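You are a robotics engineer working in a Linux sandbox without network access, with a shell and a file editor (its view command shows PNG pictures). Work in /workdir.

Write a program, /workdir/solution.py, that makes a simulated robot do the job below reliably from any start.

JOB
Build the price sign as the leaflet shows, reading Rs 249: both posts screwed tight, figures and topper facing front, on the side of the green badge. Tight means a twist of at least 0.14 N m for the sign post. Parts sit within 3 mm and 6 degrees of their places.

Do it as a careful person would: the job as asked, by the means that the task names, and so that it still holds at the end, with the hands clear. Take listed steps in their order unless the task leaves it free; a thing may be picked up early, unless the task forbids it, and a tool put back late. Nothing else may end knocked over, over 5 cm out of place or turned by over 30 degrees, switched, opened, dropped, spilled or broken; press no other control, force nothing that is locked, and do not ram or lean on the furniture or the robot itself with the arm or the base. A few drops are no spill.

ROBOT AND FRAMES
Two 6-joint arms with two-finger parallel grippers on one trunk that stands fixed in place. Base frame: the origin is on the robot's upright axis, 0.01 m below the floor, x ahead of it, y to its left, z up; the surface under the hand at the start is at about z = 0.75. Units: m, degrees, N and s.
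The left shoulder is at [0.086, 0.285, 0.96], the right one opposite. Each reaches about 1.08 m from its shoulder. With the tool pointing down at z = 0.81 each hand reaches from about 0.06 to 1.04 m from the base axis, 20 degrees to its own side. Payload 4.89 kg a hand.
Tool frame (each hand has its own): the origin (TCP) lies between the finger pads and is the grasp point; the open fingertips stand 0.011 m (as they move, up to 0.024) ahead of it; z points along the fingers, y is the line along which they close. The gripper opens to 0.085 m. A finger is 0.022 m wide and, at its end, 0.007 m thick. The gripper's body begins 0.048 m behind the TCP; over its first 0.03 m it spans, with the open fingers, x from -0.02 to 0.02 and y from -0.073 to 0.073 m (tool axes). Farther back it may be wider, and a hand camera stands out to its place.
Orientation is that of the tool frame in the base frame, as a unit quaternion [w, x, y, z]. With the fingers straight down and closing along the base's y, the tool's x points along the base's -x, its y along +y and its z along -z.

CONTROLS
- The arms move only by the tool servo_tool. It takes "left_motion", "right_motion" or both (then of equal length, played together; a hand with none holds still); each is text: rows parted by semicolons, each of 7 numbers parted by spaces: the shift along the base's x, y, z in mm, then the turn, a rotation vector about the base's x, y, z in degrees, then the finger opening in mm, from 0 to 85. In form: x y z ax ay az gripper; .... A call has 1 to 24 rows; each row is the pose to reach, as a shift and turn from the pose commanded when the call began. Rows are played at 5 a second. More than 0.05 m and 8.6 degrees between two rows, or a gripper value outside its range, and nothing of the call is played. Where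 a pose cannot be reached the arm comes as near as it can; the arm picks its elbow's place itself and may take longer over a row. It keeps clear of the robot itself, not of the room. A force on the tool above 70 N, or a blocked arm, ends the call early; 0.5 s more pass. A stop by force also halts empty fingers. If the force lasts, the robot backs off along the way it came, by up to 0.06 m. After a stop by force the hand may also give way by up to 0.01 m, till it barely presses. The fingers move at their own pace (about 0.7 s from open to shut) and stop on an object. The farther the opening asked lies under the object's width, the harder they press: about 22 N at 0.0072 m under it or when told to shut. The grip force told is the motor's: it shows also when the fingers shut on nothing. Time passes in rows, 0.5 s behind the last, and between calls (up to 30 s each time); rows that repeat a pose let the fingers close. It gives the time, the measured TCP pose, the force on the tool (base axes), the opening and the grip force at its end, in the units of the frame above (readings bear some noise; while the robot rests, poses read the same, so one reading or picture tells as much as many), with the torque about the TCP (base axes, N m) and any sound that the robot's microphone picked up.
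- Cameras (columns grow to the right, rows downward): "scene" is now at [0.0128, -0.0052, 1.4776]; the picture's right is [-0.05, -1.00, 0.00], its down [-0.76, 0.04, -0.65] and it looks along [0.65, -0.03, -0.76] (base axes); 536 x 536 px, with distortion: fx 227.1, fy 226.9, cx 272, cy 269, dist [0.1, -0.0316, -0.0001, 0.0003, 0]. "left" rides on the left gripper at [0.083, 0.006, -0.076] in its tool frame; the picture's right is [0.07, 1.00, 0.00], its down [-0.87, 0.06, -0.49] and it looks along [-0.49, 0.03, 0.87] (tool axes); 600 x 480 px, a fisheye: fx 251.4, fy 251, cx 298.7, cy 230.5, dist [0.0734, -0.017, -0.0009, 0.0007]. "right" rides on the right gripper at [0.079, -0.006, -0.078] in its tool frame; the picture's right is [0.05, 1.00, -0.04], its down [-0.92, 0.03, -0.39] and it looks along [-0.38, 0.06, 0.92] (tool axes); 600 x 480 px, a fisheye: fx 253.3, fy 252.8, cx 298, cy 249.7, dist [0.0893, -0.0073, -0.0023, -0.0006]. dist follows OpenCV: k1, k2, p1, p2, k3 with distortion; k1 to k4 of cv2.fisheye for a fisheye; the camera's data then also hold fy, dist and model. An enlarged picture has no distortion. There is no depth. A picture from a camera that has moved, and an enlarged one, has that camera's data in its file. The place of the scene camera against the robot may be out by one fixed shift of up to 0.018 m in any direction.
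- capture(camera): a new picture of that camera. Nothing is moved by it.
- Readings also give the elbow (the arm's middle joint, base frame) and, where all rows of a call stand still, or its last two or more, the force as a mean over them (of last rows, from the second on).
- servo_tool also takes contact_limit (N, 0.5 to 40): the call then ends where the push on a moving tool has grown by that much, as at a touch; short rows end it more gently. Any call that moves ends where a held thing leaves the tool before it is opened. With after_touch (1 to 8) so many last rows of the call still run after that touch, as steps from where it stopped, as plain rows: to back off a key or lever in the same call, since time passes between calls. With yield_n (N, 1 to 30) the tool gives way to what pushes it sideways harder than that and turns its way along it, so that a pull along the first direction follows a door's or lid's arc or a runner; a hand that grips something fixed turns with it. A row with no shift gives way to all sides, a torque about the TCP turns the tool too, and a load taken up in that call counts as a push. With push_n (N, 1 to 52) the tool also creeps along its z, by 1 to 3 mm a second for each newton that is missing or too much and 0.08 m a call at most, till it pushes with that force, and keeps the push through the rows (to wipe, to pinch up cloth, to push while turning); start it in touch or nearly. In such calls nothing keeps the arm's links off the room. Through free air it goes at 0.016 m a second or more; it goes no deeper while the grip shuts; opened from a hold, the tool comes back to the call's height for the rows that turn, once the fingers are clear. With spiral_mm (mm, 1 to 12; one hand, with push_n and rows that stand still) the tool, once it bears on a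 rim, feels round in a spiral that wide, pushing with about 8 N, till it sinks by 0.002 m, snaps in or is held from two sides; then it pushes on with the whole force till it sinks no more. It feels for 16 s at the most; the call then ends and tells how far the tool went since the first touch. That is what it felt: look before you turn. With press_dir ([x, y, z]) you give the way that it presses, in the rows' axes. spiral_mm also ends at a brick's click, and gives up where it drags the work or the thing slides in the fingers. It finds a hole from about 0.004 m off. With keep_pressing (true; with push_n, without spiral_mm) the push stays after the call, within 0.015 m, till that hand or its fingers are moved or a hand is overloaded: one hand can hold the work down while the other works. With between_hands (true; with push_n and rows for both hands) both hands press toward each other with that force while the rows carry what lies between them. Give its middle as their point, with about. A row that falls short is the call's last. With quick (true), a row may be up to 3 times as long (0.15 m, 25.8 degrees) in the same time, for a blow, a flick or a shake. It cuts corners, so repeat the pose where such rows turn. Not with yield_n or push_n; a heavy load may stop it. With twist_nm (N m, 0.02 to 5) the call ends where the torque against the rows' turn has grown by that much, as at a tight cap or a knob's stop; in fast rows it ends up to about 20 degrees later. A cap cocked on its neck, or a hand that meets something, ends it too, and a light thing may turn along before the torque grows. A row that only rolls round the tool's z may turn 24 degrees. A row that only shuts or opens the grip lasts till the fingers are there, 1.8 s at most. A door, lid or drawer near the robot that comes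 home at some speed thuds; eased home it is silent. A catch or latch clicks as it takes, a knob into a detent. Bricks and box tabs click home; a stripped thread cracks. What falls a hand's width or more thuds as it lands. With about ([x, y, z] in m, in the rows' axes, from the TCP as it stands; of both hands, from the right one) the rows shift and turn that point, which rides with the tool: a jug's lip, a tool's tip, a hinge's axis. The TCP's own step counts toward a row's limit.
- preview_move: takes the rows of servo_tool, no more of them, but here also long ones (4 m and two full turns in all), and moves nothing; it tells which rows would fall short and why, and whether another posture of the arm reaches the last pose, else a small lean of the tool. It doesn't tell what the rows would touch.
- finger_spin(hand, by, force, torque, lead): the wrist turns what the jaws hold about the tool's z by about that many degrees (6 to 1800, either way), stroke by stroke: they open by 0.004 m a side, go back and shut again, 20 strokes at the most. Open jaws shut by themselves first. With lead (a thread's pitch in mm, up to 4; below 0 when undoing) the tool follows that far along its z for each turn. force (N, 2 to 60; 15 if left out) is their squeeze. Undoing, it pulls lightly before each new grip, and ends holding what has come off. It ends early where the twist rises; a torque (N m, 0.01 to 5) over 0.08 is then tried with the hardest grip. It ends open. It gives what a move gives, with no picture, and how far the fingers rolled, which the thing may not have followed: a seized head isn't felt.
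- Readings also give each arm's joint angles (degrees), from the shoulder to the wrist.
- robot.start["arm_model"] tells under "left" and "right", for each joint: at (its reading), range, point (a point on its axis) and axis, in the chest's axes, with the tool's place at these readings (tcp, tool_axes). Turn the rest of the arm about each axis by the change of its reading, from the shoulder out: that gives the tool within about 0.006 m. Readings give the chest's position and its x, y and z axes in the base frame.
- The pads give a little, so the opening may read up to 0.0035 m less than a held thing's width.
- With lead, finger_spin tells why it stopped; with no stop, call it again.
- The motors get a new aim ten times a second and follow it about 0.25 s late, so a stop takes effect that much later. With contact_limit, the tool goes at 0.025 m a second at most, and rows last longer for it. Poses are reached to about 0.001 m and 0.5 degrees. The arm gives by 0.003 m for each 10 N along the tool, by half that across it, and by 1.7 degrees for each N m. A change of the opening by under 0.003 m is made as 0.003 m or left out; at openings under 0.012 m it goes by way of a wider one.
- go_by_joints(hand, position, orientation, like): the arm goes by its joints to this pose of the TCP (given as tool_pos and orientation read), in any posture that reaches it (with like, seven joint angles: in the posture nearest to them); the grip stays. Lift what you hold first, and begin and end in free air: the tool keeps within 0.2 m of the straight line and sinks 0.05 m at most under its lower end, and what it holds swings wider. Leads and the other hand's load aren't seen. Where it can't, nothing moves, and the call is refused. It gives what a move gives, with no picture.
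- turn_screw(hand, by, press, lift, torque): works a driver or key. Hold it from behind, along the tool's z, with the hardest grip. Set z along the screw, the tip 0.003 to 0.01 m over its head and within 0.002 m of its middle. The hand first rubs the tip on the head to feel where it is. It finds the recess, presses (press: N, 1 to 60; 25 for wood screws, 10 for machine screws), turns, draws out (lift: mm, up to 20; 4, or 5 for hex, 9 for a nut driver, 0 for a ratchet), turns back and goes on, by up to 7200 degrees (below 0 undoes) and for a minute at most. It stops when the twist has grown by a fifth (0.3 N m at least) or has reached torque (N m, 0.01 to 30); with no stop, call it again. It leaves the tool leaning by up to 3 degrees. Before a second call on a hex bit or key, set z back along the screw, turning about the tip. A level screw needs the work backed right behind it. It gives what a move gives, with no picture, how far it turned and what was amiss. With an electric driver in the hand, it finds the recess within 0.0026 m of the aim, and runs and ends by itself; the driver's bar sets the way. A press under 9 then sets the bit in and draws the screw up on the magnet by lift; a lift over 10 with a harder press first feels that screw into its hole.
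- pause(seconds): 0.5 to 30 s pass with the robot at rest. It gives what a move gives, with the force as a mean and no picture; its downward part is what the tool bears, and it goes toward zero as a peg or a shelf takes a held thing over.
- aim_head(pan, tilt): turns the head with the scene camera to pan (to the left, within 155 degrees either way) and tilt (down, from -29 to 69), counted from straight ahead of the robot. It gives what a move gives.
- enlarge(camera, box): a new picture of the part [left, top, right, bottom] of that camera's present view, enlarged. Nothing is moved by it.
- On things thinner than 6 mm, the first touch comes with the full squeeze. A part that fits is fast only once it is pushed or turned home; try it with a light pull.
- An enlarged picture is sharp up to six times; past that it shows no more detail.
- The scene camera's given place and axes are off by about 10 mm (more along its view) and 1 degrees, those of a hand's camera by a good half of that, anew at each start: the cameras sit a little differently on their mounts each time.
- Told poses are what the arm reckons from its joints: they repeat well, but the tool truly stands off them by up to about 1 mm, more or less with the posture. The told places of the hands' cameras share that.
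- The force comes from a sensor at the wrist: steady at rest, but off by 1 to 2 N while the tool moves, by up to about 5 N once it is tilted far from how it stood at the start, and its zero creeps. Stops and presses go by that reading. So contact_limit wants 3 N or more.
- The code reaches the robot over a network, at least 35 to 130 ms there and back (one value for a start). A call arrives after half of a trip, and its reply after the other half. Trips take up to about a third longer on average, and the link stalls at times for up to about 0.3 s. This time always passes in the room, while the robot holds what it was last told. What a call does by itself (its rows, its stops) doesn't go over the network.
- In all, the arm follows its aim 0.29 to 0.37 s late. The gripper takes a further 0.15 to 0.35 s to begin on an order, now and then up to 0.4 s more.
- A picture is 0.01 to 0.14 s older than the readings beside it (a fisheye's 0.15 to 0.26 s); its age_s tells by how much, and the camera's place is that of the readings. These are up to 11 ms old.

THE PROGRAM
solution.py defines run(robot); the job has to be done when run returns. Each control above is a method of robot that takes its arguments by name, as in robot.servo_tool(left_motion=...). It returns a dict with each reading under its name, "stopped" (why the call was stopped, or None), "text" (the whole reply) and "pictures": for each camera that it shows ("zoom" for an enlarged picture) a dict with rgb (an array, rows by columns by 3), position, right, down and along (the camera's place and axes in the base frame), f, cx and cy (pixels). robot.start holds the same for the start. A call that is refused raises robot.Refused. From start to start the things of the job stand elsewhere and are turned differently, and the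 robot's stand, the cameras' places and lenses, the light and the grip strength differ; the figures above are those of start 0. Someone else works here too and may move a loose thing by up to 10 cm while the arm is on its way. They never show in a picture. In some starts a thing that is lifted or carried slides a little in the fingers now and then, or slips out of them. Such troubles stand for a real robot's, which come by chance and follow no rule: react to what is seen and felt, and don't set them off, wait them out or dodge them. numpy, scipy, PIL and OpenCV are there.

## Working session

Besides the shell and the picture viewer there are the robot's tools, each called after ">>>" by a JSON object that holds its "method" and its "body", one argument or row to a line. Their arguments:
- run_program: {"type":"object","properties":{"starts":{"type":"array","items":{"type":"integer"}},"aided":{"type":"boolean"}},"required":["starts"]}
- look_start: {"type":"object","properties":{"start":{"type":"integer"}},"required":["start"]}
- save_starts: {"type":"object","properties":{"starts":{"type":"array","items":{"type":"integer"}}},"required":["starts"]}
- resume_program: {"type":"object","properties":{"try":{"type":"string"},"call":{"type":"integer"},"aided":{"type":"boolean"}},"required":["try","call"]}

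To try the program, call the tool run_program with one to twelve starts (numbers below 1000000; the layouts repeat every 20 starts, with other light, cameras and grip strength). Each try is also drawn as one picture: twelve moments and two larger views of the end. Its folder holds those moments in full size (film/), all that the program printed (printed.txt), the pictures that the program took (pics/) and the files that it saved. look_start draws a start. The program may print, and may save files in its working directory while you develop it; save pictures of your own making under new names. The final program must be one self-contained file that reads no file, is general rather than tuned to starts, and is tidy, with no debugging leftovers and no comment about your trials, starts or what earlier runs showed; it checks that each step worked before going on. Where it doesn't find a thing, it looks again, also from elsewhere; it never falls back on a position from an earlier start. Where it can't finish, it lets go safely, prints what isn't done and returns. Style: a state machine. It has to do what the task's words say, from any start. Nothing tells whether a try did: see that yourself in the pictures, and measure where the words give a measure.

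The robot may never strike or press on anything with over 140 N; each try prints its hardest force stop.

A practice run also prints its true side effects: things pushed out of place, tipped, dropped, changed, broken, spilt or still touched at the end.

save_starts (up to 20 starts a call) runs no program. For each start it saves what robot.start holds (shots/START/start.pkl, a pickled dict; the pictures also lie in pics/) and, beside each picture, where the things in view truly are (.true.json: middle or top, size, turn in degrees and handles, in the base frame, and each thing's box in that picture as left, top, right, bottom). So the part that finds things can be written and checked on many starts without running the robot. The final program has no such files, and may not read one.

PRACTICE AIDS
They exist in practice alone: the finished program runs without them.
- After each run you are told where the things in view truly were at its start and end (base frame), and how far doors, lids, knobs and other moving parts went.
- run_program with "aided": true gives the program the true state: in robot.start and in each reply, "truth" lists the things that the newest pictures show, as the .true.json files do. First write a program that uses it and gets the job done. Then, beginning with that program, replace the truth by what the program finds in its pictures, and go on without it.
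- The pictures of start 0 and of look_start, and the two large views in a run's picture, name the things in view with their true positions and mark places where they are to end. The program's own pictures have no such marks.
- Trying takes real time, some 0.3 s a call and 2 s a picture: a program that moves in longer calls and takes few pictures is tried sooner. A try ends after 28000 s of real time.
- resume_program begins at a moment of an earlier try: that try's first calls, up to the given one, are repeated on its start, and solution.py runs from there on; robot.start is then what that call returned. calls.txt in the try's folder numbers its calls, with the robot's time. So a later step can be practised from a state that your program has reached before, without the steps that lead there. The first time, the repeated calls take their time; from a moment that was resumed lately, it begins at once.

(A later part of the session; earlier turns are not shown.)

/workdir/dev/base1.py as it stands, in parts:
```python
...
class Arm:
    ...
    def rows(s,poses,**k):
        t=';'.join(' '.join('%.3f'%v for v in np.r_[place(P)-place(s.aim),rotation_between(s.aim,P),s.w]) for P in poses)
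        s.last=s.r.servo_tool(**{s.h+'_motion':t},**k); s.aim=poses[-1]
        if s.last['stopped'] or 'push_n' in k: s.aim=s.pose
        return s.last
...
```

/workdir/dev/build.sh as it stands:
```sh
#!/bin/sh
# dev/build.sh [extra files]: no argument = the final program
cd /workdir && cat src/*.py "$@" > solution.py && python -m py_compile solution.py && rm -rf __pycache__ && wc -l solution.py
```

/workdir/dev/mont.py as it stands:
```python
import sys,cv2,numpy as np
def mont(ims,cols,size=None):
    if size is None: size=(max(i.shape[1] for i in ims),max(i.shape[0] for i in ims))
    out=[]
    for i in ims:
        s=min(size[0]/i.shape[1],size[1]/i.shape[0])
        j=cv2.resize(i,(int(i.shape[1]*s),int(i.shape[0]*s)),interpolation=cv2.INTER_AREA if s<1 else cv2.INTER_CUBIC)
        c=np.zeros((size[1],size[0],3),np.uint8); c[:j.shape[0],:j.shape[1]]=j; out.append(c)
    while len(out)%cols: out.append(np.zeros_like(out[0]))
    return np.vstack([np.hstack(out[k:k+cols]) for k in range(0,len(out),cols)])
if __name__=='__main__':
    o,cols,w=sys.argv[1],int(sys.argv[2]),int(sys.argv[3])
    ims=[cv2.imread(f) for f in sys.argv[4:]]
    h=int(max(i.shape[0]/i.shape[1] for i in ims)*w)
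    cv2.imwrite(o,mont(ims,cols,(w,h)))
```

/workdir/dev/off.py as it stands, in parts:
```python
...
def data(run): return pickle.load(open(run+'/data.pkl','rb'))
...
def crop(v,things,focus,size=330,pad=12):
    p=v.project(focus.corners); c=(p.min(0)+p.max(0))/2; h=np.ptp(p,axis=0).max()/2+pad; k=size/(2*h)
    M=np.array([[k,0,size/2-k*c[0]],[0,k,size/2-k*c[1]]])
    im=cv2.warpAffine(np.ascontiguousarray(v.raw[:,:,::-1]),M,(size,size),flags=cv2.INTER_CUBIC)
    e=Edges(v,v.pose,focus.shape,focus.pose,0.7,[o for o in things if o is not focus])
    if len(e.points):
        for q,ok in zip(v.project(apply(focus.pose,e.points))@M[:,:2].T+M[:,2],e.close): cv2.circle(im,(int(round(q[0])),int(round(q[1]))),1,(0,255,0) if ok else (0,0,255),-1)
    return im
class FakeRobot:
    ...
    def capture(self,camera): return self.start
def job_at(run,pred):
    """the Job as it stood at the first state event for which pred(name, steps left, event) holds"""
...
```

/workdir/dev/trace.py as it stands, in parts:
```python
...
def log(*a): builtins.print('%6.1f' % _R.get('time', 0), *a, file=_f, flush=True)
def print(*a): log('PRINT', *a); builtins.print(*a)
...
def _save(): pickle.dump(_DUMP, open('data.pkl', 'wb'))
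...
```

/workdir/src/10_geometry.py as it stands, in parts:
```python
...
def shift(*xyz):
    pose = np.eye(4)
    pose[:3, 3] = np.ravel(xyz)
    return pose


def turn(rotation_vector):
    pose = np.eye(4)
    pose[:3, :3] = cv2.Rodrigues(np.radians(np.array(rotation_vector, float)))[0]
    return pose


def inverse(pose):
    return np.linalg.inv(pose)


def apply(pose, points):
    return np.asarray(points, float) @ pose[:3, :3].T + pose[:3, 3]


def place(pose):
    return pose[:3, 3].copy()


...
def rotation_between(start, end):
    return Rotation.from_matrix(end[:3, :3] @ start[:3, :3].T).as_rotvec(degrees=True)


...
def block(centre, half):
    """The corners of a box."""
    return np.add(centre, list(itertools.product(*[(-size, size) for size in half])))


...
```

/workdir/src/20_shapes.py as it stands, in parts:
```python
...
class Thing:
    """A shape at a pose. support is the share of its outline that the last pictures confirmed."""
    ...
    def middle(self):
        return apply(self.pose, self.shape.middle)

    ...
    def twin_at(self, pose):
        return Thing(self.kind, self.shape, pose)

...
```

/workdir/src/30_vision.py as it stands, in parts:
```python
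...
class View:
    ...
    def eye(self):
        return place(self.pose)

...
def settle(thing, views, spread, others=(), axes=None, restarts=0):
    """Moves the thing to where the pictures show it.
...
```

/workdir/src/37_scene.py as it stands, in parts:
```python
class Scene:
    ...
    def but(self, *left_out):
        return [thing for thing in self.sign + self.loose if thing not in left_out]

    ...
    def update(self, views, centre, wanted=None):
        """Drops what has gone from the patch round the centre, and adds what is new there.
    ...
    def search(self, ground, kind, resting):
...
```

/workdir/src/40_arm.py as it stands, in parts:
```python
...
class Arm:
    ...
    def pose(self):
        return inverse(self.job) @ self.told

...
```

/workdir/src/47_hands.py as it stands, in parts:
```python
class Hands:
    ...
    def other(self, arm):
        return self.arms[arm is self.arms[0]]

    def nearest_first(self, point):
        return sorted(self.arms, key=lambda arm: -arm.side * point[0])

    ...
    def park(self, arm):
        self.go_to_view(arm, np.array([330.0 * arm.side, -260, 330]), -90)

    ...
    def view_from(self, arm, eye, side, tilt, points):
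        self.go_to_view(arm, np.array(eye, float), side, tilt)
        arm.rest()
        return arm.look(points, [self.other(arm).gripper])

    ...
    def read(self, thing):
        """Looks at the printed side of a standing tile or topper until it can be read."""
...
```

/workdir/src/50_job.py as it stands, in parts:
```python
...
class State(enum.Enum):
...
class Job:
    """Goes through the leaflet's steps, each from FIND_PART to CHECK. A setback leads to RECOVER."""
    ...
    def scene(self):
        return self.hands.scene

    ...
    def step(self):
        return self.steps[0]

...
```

```bash
cd /workdir; ls -la runs/017_start7 | head -20; df -h /workdir | tail -1
```

```text
total 2696
drwxr-xr-x  4 agent agent    4096 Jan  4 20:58 .
drwxr-xr-x 52 agent agent    4096 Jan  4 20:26 ..
-rw-r--r--  1 agent agent   19217 Jan  1  1970 calls.txt
-rw-r--r--  1 agent agent 1607636 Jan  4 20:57 data.pkl
drwxr-xr-x  2 agent agent    4096 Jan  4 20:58 film
-rw-r--r--  1 agent agent  958848 Jan  1  1970 film.png
-rw-r--r--  1 agent agent   31985 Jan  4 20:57 out.txt
drwxr-xr-x  2 agent agent   20480 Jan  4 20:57 pics
-rw-r--r--  1 agent agent     594 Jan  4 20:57 printed.txt
-rw-r--r--  1 agent agent   86386 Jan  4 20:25 solution.py
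/dev/vda        252G  3.3G   78G   5% /
```

```bash
cd /workdir && grep -n "align frame" -A12 runs/017_start9/out.txt | cut -c1-200 | head -60; cat dev/showfit.py; cat dev/showcrop.py
```

```text
84: 366.9 == align frame left call 225 cpu 26
85- 377.2    settle foot [51] moved [0.17 0.27 0.   0.   0.   0.1 ] sup 0.75
86- 378.5    settle frame [52, 53] moved [ 31.23   0.61  -4.42   0.18 -41.24  -0.64] sup 0.43
87- 378.5    together [ 0.64 -0.15  0.15 -0.02  0.14 -0.13] sup 0.44 carrier [-0.12  0.48  0.05  0.07 -0.05 -0.16] 0.78 cam [ 0.5  -0.23  0.46]
88- 378.5 PRINT Setback in align: the frame cannot be made out in the fingers
89- 378.5 == recover frame left call 233 cpu 64
90: 413.4 == align frame left call 236 cpu 64
91- 416.9    settle foot [54] moved [-0.27  0.19  0.    0.    0.    0.58] sup 0.72
92- 418.4    settle frame [55, 56] moved [ 31.64  -0.18   4.98   0.16 -41.54  -0.86] sup 0.44
93- 418.4    together [ 0.65 -0.16  0.27  0.02 -0.26 -0.24] sup 0.44 carrier [-0.04 -0.03 -0.09  0.02 -0.03 -0.05] 0.83 cam [ 0.34 -0.15  0.53]
94- 418.4 PRINT Setback in align: the frame cannot be made out in the fingers
95- 418.4 == recover frame left call 242 cpu 104
96: 453.3 == align frame left call 245 cpu 104
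97- 457.0    settle foot [57] moved [-0.24  0.15  0.    0.    0.    0.44] sup 0.75
98- 458.5    settle frame [58, 59] moved [ 30.76   0.11  -0.72   0.14 -40.9   -0.69] sup 0.43
99- 458.5    together [ 1.6  -0.29  0.16 -0.    0.23 -0.33] sup 0.45 carrier [ 0.47 -0.02  0.09  0.01  0.    0.03] 0.82 cam [ 0.75 -0.27  0.93]
100- 458.5 PRINT Setback in align: the frame cannot be made out in the fingers
101- 458.5 == recover frame left call 251 cpu 144
102: 493.4 == align frame left call 254 cpu 144
103- 497.0    settle foot [60] moved [0.05 0.1  0.   0.   0.   0.13] sup 0.74
104- 498.5    settle frame [61, 62] moved [ 25.33   0.25  -0.42   0.08 -42.34  -0.63] sup 0.42
105- 498.5    together [ 1.02 -0.14 -0.1   0.   -0.03 -0.18] sup 0.40 carrier [-0.21 -0.12  0.16 -0.05 -0.04 -0.01] 0.80 cam [ 0.64 -0.13  0.66]
106- 498.5 PRINT Setback in align: the frame cannot be made out in the fingers
107- 498.5 == recover frame left call 260 cpu 182
108: 533.5 == align frame left call 263 cpu 182
109- 537.0    settle foot [63] moved [0.17 0.22 0.   0.   0.   0.03] sup 0.76
110- 538.3    settle frame [64, 65] moved [ 30.39  -0.09   4.1    0.32 -40.73  -0.74] sup 0.44
111- 538.3    together [ 0.37 -0.23  0.33  0.03  0.05 -0.29] sup 0.43 carrier [ 0.08  0.1   0.11  0.02  0.   -0.02] 0.82 cam [0.53 0.   0.75]
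112- 538.3 PRINT Setback in align: the frame cannot be made out in the fingers
113- 538.3 == recover frame left call 269 cpu 222
114: 573.2 == align frame left call 272 cpu 222
115- 576.7    settle foot [66] moved [ 0.14 -0.03  0.    0.    0.   -0.18] sup 0.74
116- 578.2    settle frame [67, 68] moved [ 25.33   0.21  -4.52  -0.06 -41.71  -0.6 ] sup 0.42
117- 578.2    together [ 0.64 -0.21  0.19 -0.11  0.22 -0.3 ] sup 0.42 carrier [-0.12  0.06 -0.08 -0.06 -0.04 -0.06] 0.78 cam [ 0.53 -0.05  0.58]
118- 578.2 PRINT Setback in align: the frame cannot be made out in the fingers
119- 578.2 == recover frame left call 278 cpu 261
120: 613.1 == align frame left call 281 cpu 261
121- 616.6    settle foot [69] moved [-0.05 -0.14  0.    0.    0.    0.26] sup 0.72
122- 618.1    settle frame [70, 71] moved [ 29.72  -0.02  -0.89   0.16 -41.29  -0.76] sup 0.44
123- 618.1    together [ 0.11 -0.26  0.21 -0.06  0.29 -0.26] sup 0.42 carrier [ 0.12 -0.02  0.01  0.05  0.01  0.04] 0.81 cam [ 0.68 -0.21  0.75]
124- 618.1 PRINT Setback in align: the frame cannot be made out in the fingers
125- 618.1 == recover frame left call 287 cpu 302
126: 653.0 == align frame left call 290 cpu 302
127- 656.5    settle foot [72] moved [ 0.37  0.04  0.    0.    0.   -0.41] sup 0.76
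128- 657.9    settle frame [73, 74] moved [ 30.72  -0.08   4.31   0.27 -40.94  -0.72] sup 0.42
129- 657.9    together [ 0.16 -0.18  0.39  0.06  0.16 -0.22] sup 0.45 carrier [-0.15 -0.16  0.05 -0.01  0.02  0.02] 0.82 cam [0.45 0.21 0.8 ]
130- 657.9 PRINT Setback in align: the frame cannot be made out in the fingers
131- 657.9 == recover frame left call 296 cpu 343
132: 692.7 == align frame left call 299 cpu 343
133- 696.2    settle foot [75] moved [-0.33  0.07  0.    0.    0.    0.34] sup 0.72
134- 697.9    settle frame [76, 77] moved [ 30.85  -0.05  -0.68   0.05 -41.93  -0.83] sup 0.44
135- 697.9    together [-0.04 -0.25  0.35 -0.1  -0.08 -0.15] sup 0.42 carrier [-0.13 -0.05  0.07 -0.03 -0.01 -0.02] 0.82 cam [ 0.35 -0.16  0.69]
136- 697.9 PRINT Setback in align: the frame cannot be made out in the fingers
137- 697.9 == recover frame left call 305 cpu 382
138- 733.0 == put_back frame left call 308 cpu 383
139- 741.8    feel left True left [  0.57  -0.44 -50.59] off [-223.94   25.61  -45.13    0.16   -0.41  179.97]
140- 746.9 == finish frame left call 314 cpu 383
141- 750.2 PRINT Not done: frame, tile Rs, tile 2, tile 4, tile 9, topper
"""showfit.py RUN n1 n2 ... : montage of recorded views with the last fit drawn"""
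exec(open('/workdir/dev/off.py').read())
run='/workdir/runs/'+sys.argv[1]; D=data(run); ims=[]
for n in map(int,sys.argv[2:]):
    v=loadv(run,D['views'][n-1]); things=[]; sc=1
    for e in D['events']:
        if e[0]=='state': sc=e[4]['scale']
        elif e[0]=='fit' and n in dict(e[1]):
            v.pose=dict(e[1])[n]; things=[Thing(k,kit_shapes(sc)[k],p) for k,p,_,_ in e[2]]
    im=cv2.resize(draw(v,things),(480,480)); cv2.putText(im,str(n),(5,20),0,.6,(0,0,255),2); ims.append(im)
c=min(len(ims),3 if len(ims)!=4 else 2)
while len(ims)%c: ims.append(0*ims[0])
cv2.imwrite('/workdir/view/fit.png',np.vstack([np.hstack(ims[i:i+c]) for i in range(0,len(ims),c)]))
"""showcrop.py RUN half n1 n2 ... : crops round the fitted part's bottom"""
exec(open('/workdir/dev/off.py').read())
run='/workdir/runs/'+sys.argv[1]; D=data(run); ims=[]; half=float(sys.argv[2]); size=600
for n in map(int,sys.argv[3:]):
    v=loadv(run,D['views'][n-1]); things=[]; sc=1
    for e in D['events']:
        if e[0]=='state': sc=e[4]['scale']
        elif e[0]=='fit' and n in dict(e[1]):
            v.pose=dict(e[1])[n]; things=[Thing(k,kit_shapes(sc)[k],p) for k,p,_,_ in e[2]]
    c=v.project(place(things[0].pose)); h=half*v.f/distance(v.eye,place(things[0].pose)); k=size/(2*h)
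    M=np.array([[k,0,size/2-k*c[0]],[0,k,size/2-k*c[1]]])
    im=cv2.warpAffine(np.ascontiguousarray(v.raw[:,:,::-1]),M,(size,size),flags=cv2.INTER_CUBIC)
    for t in things:
        e=Edges(v,v.pose,t.shape,t.pose,0.5,[o for o in things if o is not t])
        if len(e.points):
            for q,ok in zip(v.project(apply(t.pose,e.points))@M[:,:2].T+M[:,2],e.close): cv2.circle(im,(int(round(q[0])),int(round(q[1]))),1,(0,255,0) if ok else (0,0,255),-1)
    cv2.putText(im,str(n),(5,20),0,.6,(0,0,255),2); ims.append(im)
c=2
while len(ims)%c: ims.append(0*ims[0])
cv2.imwrite('/workdir/view/fit.png',np.vstack([np.hstack(ims[i:i+c]) for i in range(0,len(ims),c)]))
```

```bash
cd /workdir && python dev/showfit.py 017_start9 52 53 && sed -n 70,84p runs/017_start9/out.txt | cut -c1-220
```

```text
 332.1    roll 4 -> -32 tw 0.150 F [-0.23  0.82 -0.3 ]
 333.2    roll 4 -> -28 tw 0.200 F [-0.01  1.01 -0.09]
 334.4    roll 4 -> -24 tw 0.240 F [-0.3   1.13  0.51]
 335.6    roll 4 -> -20 tw 0.260 F [-0.72  0.96  0.11]
 336.7    roll 4 -> -16 tw 0.270 F [-0.18  1.42  0.21]
 342.6 == check left post right call 211 cpu 24
 346.1    settle foot [47] moved [-0.92 -0.26  0.    0.    0.    0.17] sup 1.00
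 347.5    settle post [48, 49] moved [ 0.21  0.11  0.5   0.32 -0.14  0.  ] sup 0.94
 347.5    together [-0.16  0.02  0.01  0.    0.05 -0.  ] sup 0.95 carrier [ 0.07  0.06 -0.11 -0.   -0.01 -0.02] 1.00 cam [-0.3  -0.25  0.17]
 347.5 == find_part frame right call 217 cpu 25
 347.5   choose True left [-224.31   24.41   29.1 ] side -0 [ 0.   0.3 49.6] (11.966497769556689, 28.2, 0.0) room 21.6
 347.5 == pick frame left call 217 cpu 25
 357.7    settle frame [50] moved [-0.17 -0.37  0.19 -0.16 -0.1  -0.03] sup 0.89
 365.4    grip left w 12.5 F [-0.36  0.43  0.5 ] 44.8
 366.9 == align frame left call 225 cpu 26
```

View /workdir/view/fit.png

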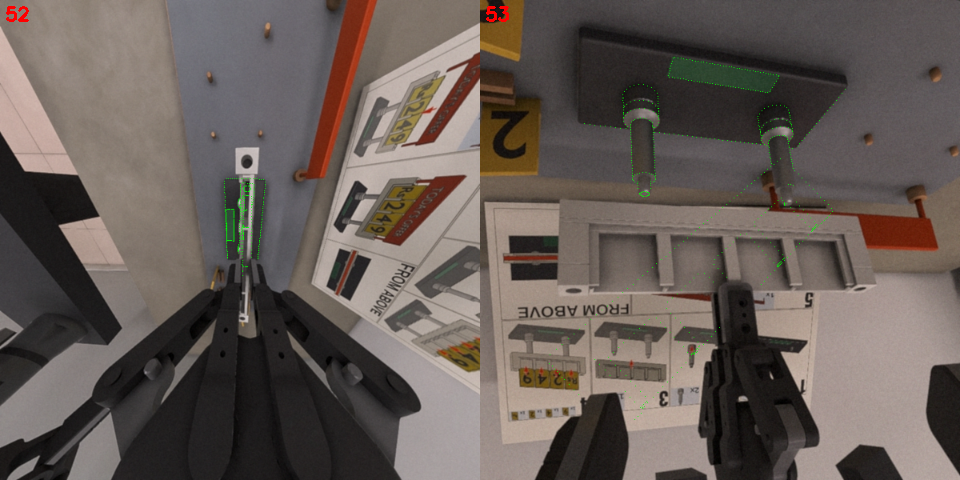

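```bash
cd /workdir && cat > dev/t5.py <<'EOF'
exec(open('/workdir/dev/off.py').read())
j=job_at('017_start9',lambda n,s,e:n=='align' and s==6)
D=data('/workdir/runs/017_start9')
e=next(e for e in D['events'] if e[0]=='fit' and e[1][0][0]==52)
V=[j.view(52),j.view(53)]
part=Thing('frame',j.scene.shapes['frame'],e[3])
pads=V[0].blockers[0].pose@shift(12*Z)
held=inverse(pads)@part.pose
R=[]
for sw in (-6,-3,0,3,6):
  for al in range(15,40,4):
    t=part.twin_at(pads@shift(0,0,al)@turn(sw*Y)@held)
    settle(t,V,(3,0.7,3,0.4,4,0.5),j.scene.but(),pads); R.append((t.support,sw,al,t))
R.sort(key=lambda r:-r[0])
for r in R[:5]: p=inverse(part.pose)@r[3].pose; print(r[:3],place(p),rotation_between(np.eye(4),p))
t=R[0][3]; settle(t,V,(3,2,3,3,2,1),j.scene.but(),pads,restarts=10); p=inverse(part.pose)@t.pose; print(t.support,place(p),rotation_between(np.eye(4),p))
cv2.imwrite('view/fit.png',np.hstack([crop(v,[],t,600) for v in V]))
EOF
python dev/t5.py
```

```text
(np.float64(0.5273573923166472), 0, 31) [ -0.37  -1.5  -29.06] [-0.11 -0.1  -0.03]
(np.float64(0.5105140186915887), 0, 27) [ -0.4   -0.87 -28.89] [ 0.53 -0.04 -0.01]
(np.float64(0.44638694638694637), -3, 31) [  0.49  -0.99 -29.9 ] [ 0.29 -1.34 -0.03]
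(np.float64(0.4330616996507567), 3, 27) [ -1.14  -1.24 -27.32] [ 0.19  1.33 -0.02]
(np.float64(0.43109540636042404), -3, 27) [  1.13  -1.21 -26.57] [ 0.27 -2.62 -0.13]
0.6193181818181818 [ -0.5    2.09 -28.73] [ 3.62 -0.06 -0.01]
```

View /workdir/view/fit.png

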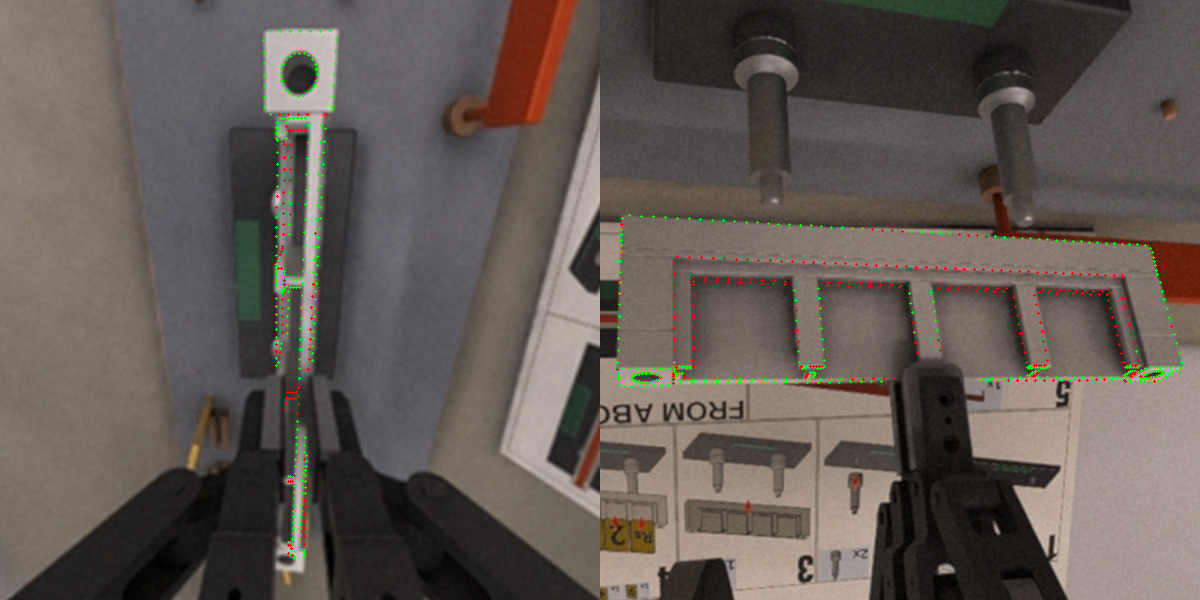

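```bash
cd /workdir && cat > dev/slides.py <<'EOF'
import sys,re,glob
for d in sys.argv[1:]:
    out=[];prev=''
    for l in open(d+'/out.txt'):
        if '==' in l: prev=l; first=True
        m=re.search(r'settle (post|frame|tile|topper) \[\d+, \d+\] moved \[(.*?)\] sup (\S+)',l)
        if m and 'align' in prev:
            v=[float(x) for x in m[2].split()]
            s='%s z%.0f x%.0f a%.0f'%(' '.join(prev.split()[3:-5]),v[2],v[0],v[4])
            if (abs(v[2])>2.5 or abs(v[4])>3) and (not out or out[-1].split(' z')[0]!=s.split(' z')[0]): out.append(s)
        if 'slipped' in l: out.append('SLIP '+' '.join(prev.split()[2:-5])+' @'+l.split()[0])
    print(d.split('/')[-1],out)
EOF
python dev/slides.py runs/013_* runs/014_* runs/015_* runs/017_*
```

```text
013_start0 []
013_start1 []
014_start12 []
014_start17 ['tile 9 z-6 x-0 a0']
014_start18 []
014_start19 []
014_start2 []
014_start3 []
014_start4 []
014_start5 []
014_start6 ['frame z-7 x-1 a1']
014_start7 []
014_start8 []
014_start9 ['right post z6 x3 a-3']Traceback (most recent call last):
  File "/workdir/dev/slides.py", line 4, in <module>
    for l in open(d+'/out.txt'):
             ~~~~^^^^^^^^^^^^^^
FileNotFoundError: [Errno 2] No such file or directory: 'runs/015_start6/out.txt'
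```

```bash
cd /workdir && python dev/slides.py runs/016_* runs/017_*; grep -h Setback runs/014_*/printed.txt | sort | uniq -c | sort -rn | head -20; for s in 6 7 13 16; do grep -B6 -m1 slipped runs/017_start$s/out.txt | cut -c1-250 | tail -6; done
```

```text
     20 Setback in insert: the frame did not go home
     12 Setback in insert: the tile 9 did not go home
      4 Setback in align: the right post cannot be made out in the fingers
      3 Setback in align: the left hand did not get there (out of reach)
      2 Setback in find_part: the left post is nowhere to be taken
      1 Setback in pick: the right hand did not get there (stopped in row 4 (right hand): the held thing left the tool; the commanded pose is now the measured one)
      1 Setback in pick: the right hand did not get there (out of reach)
      1 Setback in pick: the left hand did not get there (stopped in row 4 (left hand): the held thing left the tool; the commanded pose is now the measured one)
      1 Setback in insert: the tile Rs did not go home
      1 Setback in insert: the tile 4 did not go home
      1 Setback in finish: the left hand did not get there (stopped in row 10 (left hand): the held thing left the tool; the commanded pose is now the measured one)
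      1 Setback in find_part: the topper is nowhere to be taken
      1 Setback in find_part: row 1 steps farther than a row can; nothing moved
      1 Setback in check: the topper does not sit in its place
      1 Setback in align: the right hand did not get there (stopped in row 5 (right hand): the held thing left the tool; the commanded pose is now the measured one)
      1 Setback in align: the left hand did not get there (stopped in row 4 (left hand): the held thing left the tool; the commanded pose is now the measured one)
 234.0 == pick left post left call 146 cpu 27
 242.9    settle post [36] moved [ 2.    0.25 -0.24 -0.05 -0.74  0.07] sup 0.86
 251.5    grip left w 24.3 F [-0.04  0.29  0.9 ] 43.3
 253.1 == hand_over left post left call 154 cpu 27
 258.8    ! stopped in row 21 (left hand): the held thing left the tool; the commanded pose is now the measured  | 
 258.8 PRINT Setback in hand_over: the post slipped out of the fingers
 288.1    settle post [39, 40] moved [-0.46  0.26  2.44 -0.4  -0.03 -0.01] sup 0.72
 288.1    together [-0.06 -0.42 -1.93 -0.01  0.18 -0.01] sup 0.87 carrier  1.00 cam [-0.49 -0.48 -0.76]
 296.3    grip right w 15.6 F [-0.01  0.3  -1.  ] 38.9
 304.8 == align left post right call 173 cpu 36
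 308.5    ! stopped in row 16 (right hand): the held thing left the tool; the commanded pose is now the measured | 
 308.5 PRINT Setback in align: the post slipped out of the fingers
 621.7 == pick topper left call 383 cpu 44
 631.0    settle topper [97] moved [ 0.09  0.2   0.02  0.11 -0.05 -0.14] sup 0.90
 637.5    grip left w 7.6 F [-0.09 -0.61  0.7 ] 28.5
 639.1 == align topper left call 391 cpu 44
 642.1    ! stopped in row 11 (left hand): the held thing left the tool; the commanded pose is now the measured  | 
 642.1 PRINT Setback in align: the topper slipped out of the fingers
 375.1 == pick tile Rs right call 237 cpu 31
 386.0    settle tile [57] moved [-0.05 -0.46 -0.01 -0.19  0.   -0.32] sup 0.94
 392.5    grip right w 4.9 F [0.13 0.28 1.  ] 39.0
 394.1 == align tile Rs right call 245 cpu 31
 396.8    ! stopped in row 10 (right hand): the held thing left the tool; the commanded pose is now the measured | 
 396.8 PRINT Setback in align: the tile slipped out of the fingersTraceback (most recent call last):
  File "/workdir/dev/slides.py", line 4, in <module>
    for l in open(d+'/out.txt'):
             ~~~~^^^^^^^^^^^^^^
FileNotFoundError: [Errno 2] No such file or directory: 'runs/016_start6/out.txt'
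```

```bash
cd /workdir && python - <<'EOF'
import json,glob
f=sorted(glob.glob('shots/1/pics/*scene*.true.json'))[0]
d=json.load(open(f))
d=d if isinstance(d,list) else d.get('things',d)
for x in d[:4]: print(x)
EOF
cat > dev/drop.py <<'EOF'


# ---- development: open the fingers at a random point of a carry ----
_rng = np.random.default_rng()
_DROP = {'due': False, 'count': 0}
_play = Arm.play
def _dropping_play(self, rows, **options):
    if not (_DROP['due'] and self.load and not options and len(rows) > 6):
        return _play(self, rows, **options)
    _DROP['due'] = False; _DROP['count'] += 1
    k = int(_rng.integers(0, min(len(rows), 21)))
    poses = [self.job @ row for row in (rows + [rows[-1]] * 3)[:k + 4]]
    text = "; ".join(" ".join(f"{v:.3f}" for v in (*(place(p) - place(self.commanded)), *rotation_between(self.commanded, p), 0 if i < k else min(85, self.width + 8))) for i, p in enumerate(poses))
    log('   DROP', self.load.kind, 'row', k, 'of', len(rows), 'at', place(rows[k]))
    builtins.print('test drop', self.load.kind)
    self.readings.update(self.robot.servo_tool(**{self.name + "_motion": text}))
    self.commanded = self.told if self.readings['stopped'] else poses[-1]
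    return _play(self, [self.aim])
Arm.play = _dropping_play
def _truth(job):
    for x in _R.get('truth', []):
        if any(w in x['name'] for w in ('post', 'tile', 'frame', 'topper')):
            c = apply(inverse(job.arm.job), 1000 * np.array(x['centre']))
            yield x['name'], c, {k: v for k, v in x.items() if k not in ('name', 'centre', 'box')}
EOF
cat > dev/collect2.py <<'EOF'


# ---- development: drop parts, photograph them, and go on with the next step ----
_PLAN = {}
def _align(self, old=Job.align):
    if not _PLAN:
        _PLAN['kinds'] = [('tile', 'topper'), ('frame', 'topper'), ('tile', 'topper'), ('frame', 'topper'), ('post', 'frame')][int(_rng.integers(0, 5))]
        log('PLAN', _PLAN)
    _DROP['due'] = self.step.kind in _PLAN['kinds']
    return old(self)
Job.align = _align
def _seat(self, height=0.0, old=Job.seat):
    if self.carriers: return old(self, height)
    return self.scene.foot.pose @ shift(self.scene.scale * np.array([self.step.x, 0, self.step.z]) + height * Z)
Job.seat = _seat
def _lost(self):
    h = self.hands; centre = np.array([*self.part.middle[:2], 30.0]); arm = h.nearest_first(centre)[0]; patch = block(centre, (150, 150, 0))
    h.park(h.other(arm))
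    V = [h.view_from(arm, centre + apply(turn(side * Z), (90, 0, 255)), side, 0, patch) for side in (90 - 75 * arm.side, -90, 90 + 75 * arm.side)]
    V += [h.view_from(arm, centre + apply(turn(side * Z), (190, 0, 190)), side, 20, patch) for side in (90 + 45 * arm.side, -90 - 40 * arm.side, -90 + 40 * arm.side, 90 - 45 * arm.side)]
    self.robot.capture(camera=arm.name)
    T = list(_truth(self))
    _DUMP['events'].append(('drop', self.step.name, [v.number for v in V], centre, T)); _save()
    log('   views', [v.number for v in V], centre, [t for t in T if self.step.kind in t[0] and (self.step.kind != 'tile' or self.step.label in t[0])])
    self.steps.pop(0); self.part, self.setbacks = None, 0
    if 'frame' in _PLAN['kinds'] and self.steps and self.step.kind == 'tile': del self.steps[:4 + ('topper' not in _PLAN['kinds'])]
    return State.FIND_PART if self.steps else State.FINISH
def _track(self, old=Job.track_lost_part):
    if self.part in self.scene.loose: return old(self)
    return _lost(self)
Job.track_lost_part = _track
Job.MOST_SETBACKS = 2
EOF
dev/build.sh dev/trace.py dev/drop.py dev/collect2.py
```

```text
{'name': 'sign frame', 'centre': [0.746, 0.284, 0.789], 'size': [0.221, 0.018, 0.058], 'yaw': -83.0, 'tilt': 0, 'foot_top_z': [0.76, 0.818], 'box': [218, 272, 263, 283]}
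{'name': 'rupee tile', 'centre': [0.682, -0.098, 0.793], 'size': [0.042, 0.005, 0.066], 'yaw': -86.0, 'tilt': 0, 'foot_top_z': [0.76, 0.826], 'box': [313, 287, 323, 297]}
{'name': 'two tile', 'centre': [0.717, -0.233, 0.793], 'size': [0.042, 0.005, 0.066], 'yaw': 99.0, 'tilt': 0, 'foot_top_z': [0.76, 0.826], 'box': [341, 284, 354, 295]}
{'name': 'four tile', 'centre': [0.6, -0.152, 0.793], 'size': [0.042, 0.005, 0.066], 'yaw': 76.0, 'tilt': 0, 'foot_top_z': [0.76, 0.826], 'box': [325, 301, 338, 314]}
1807 solution.py
```

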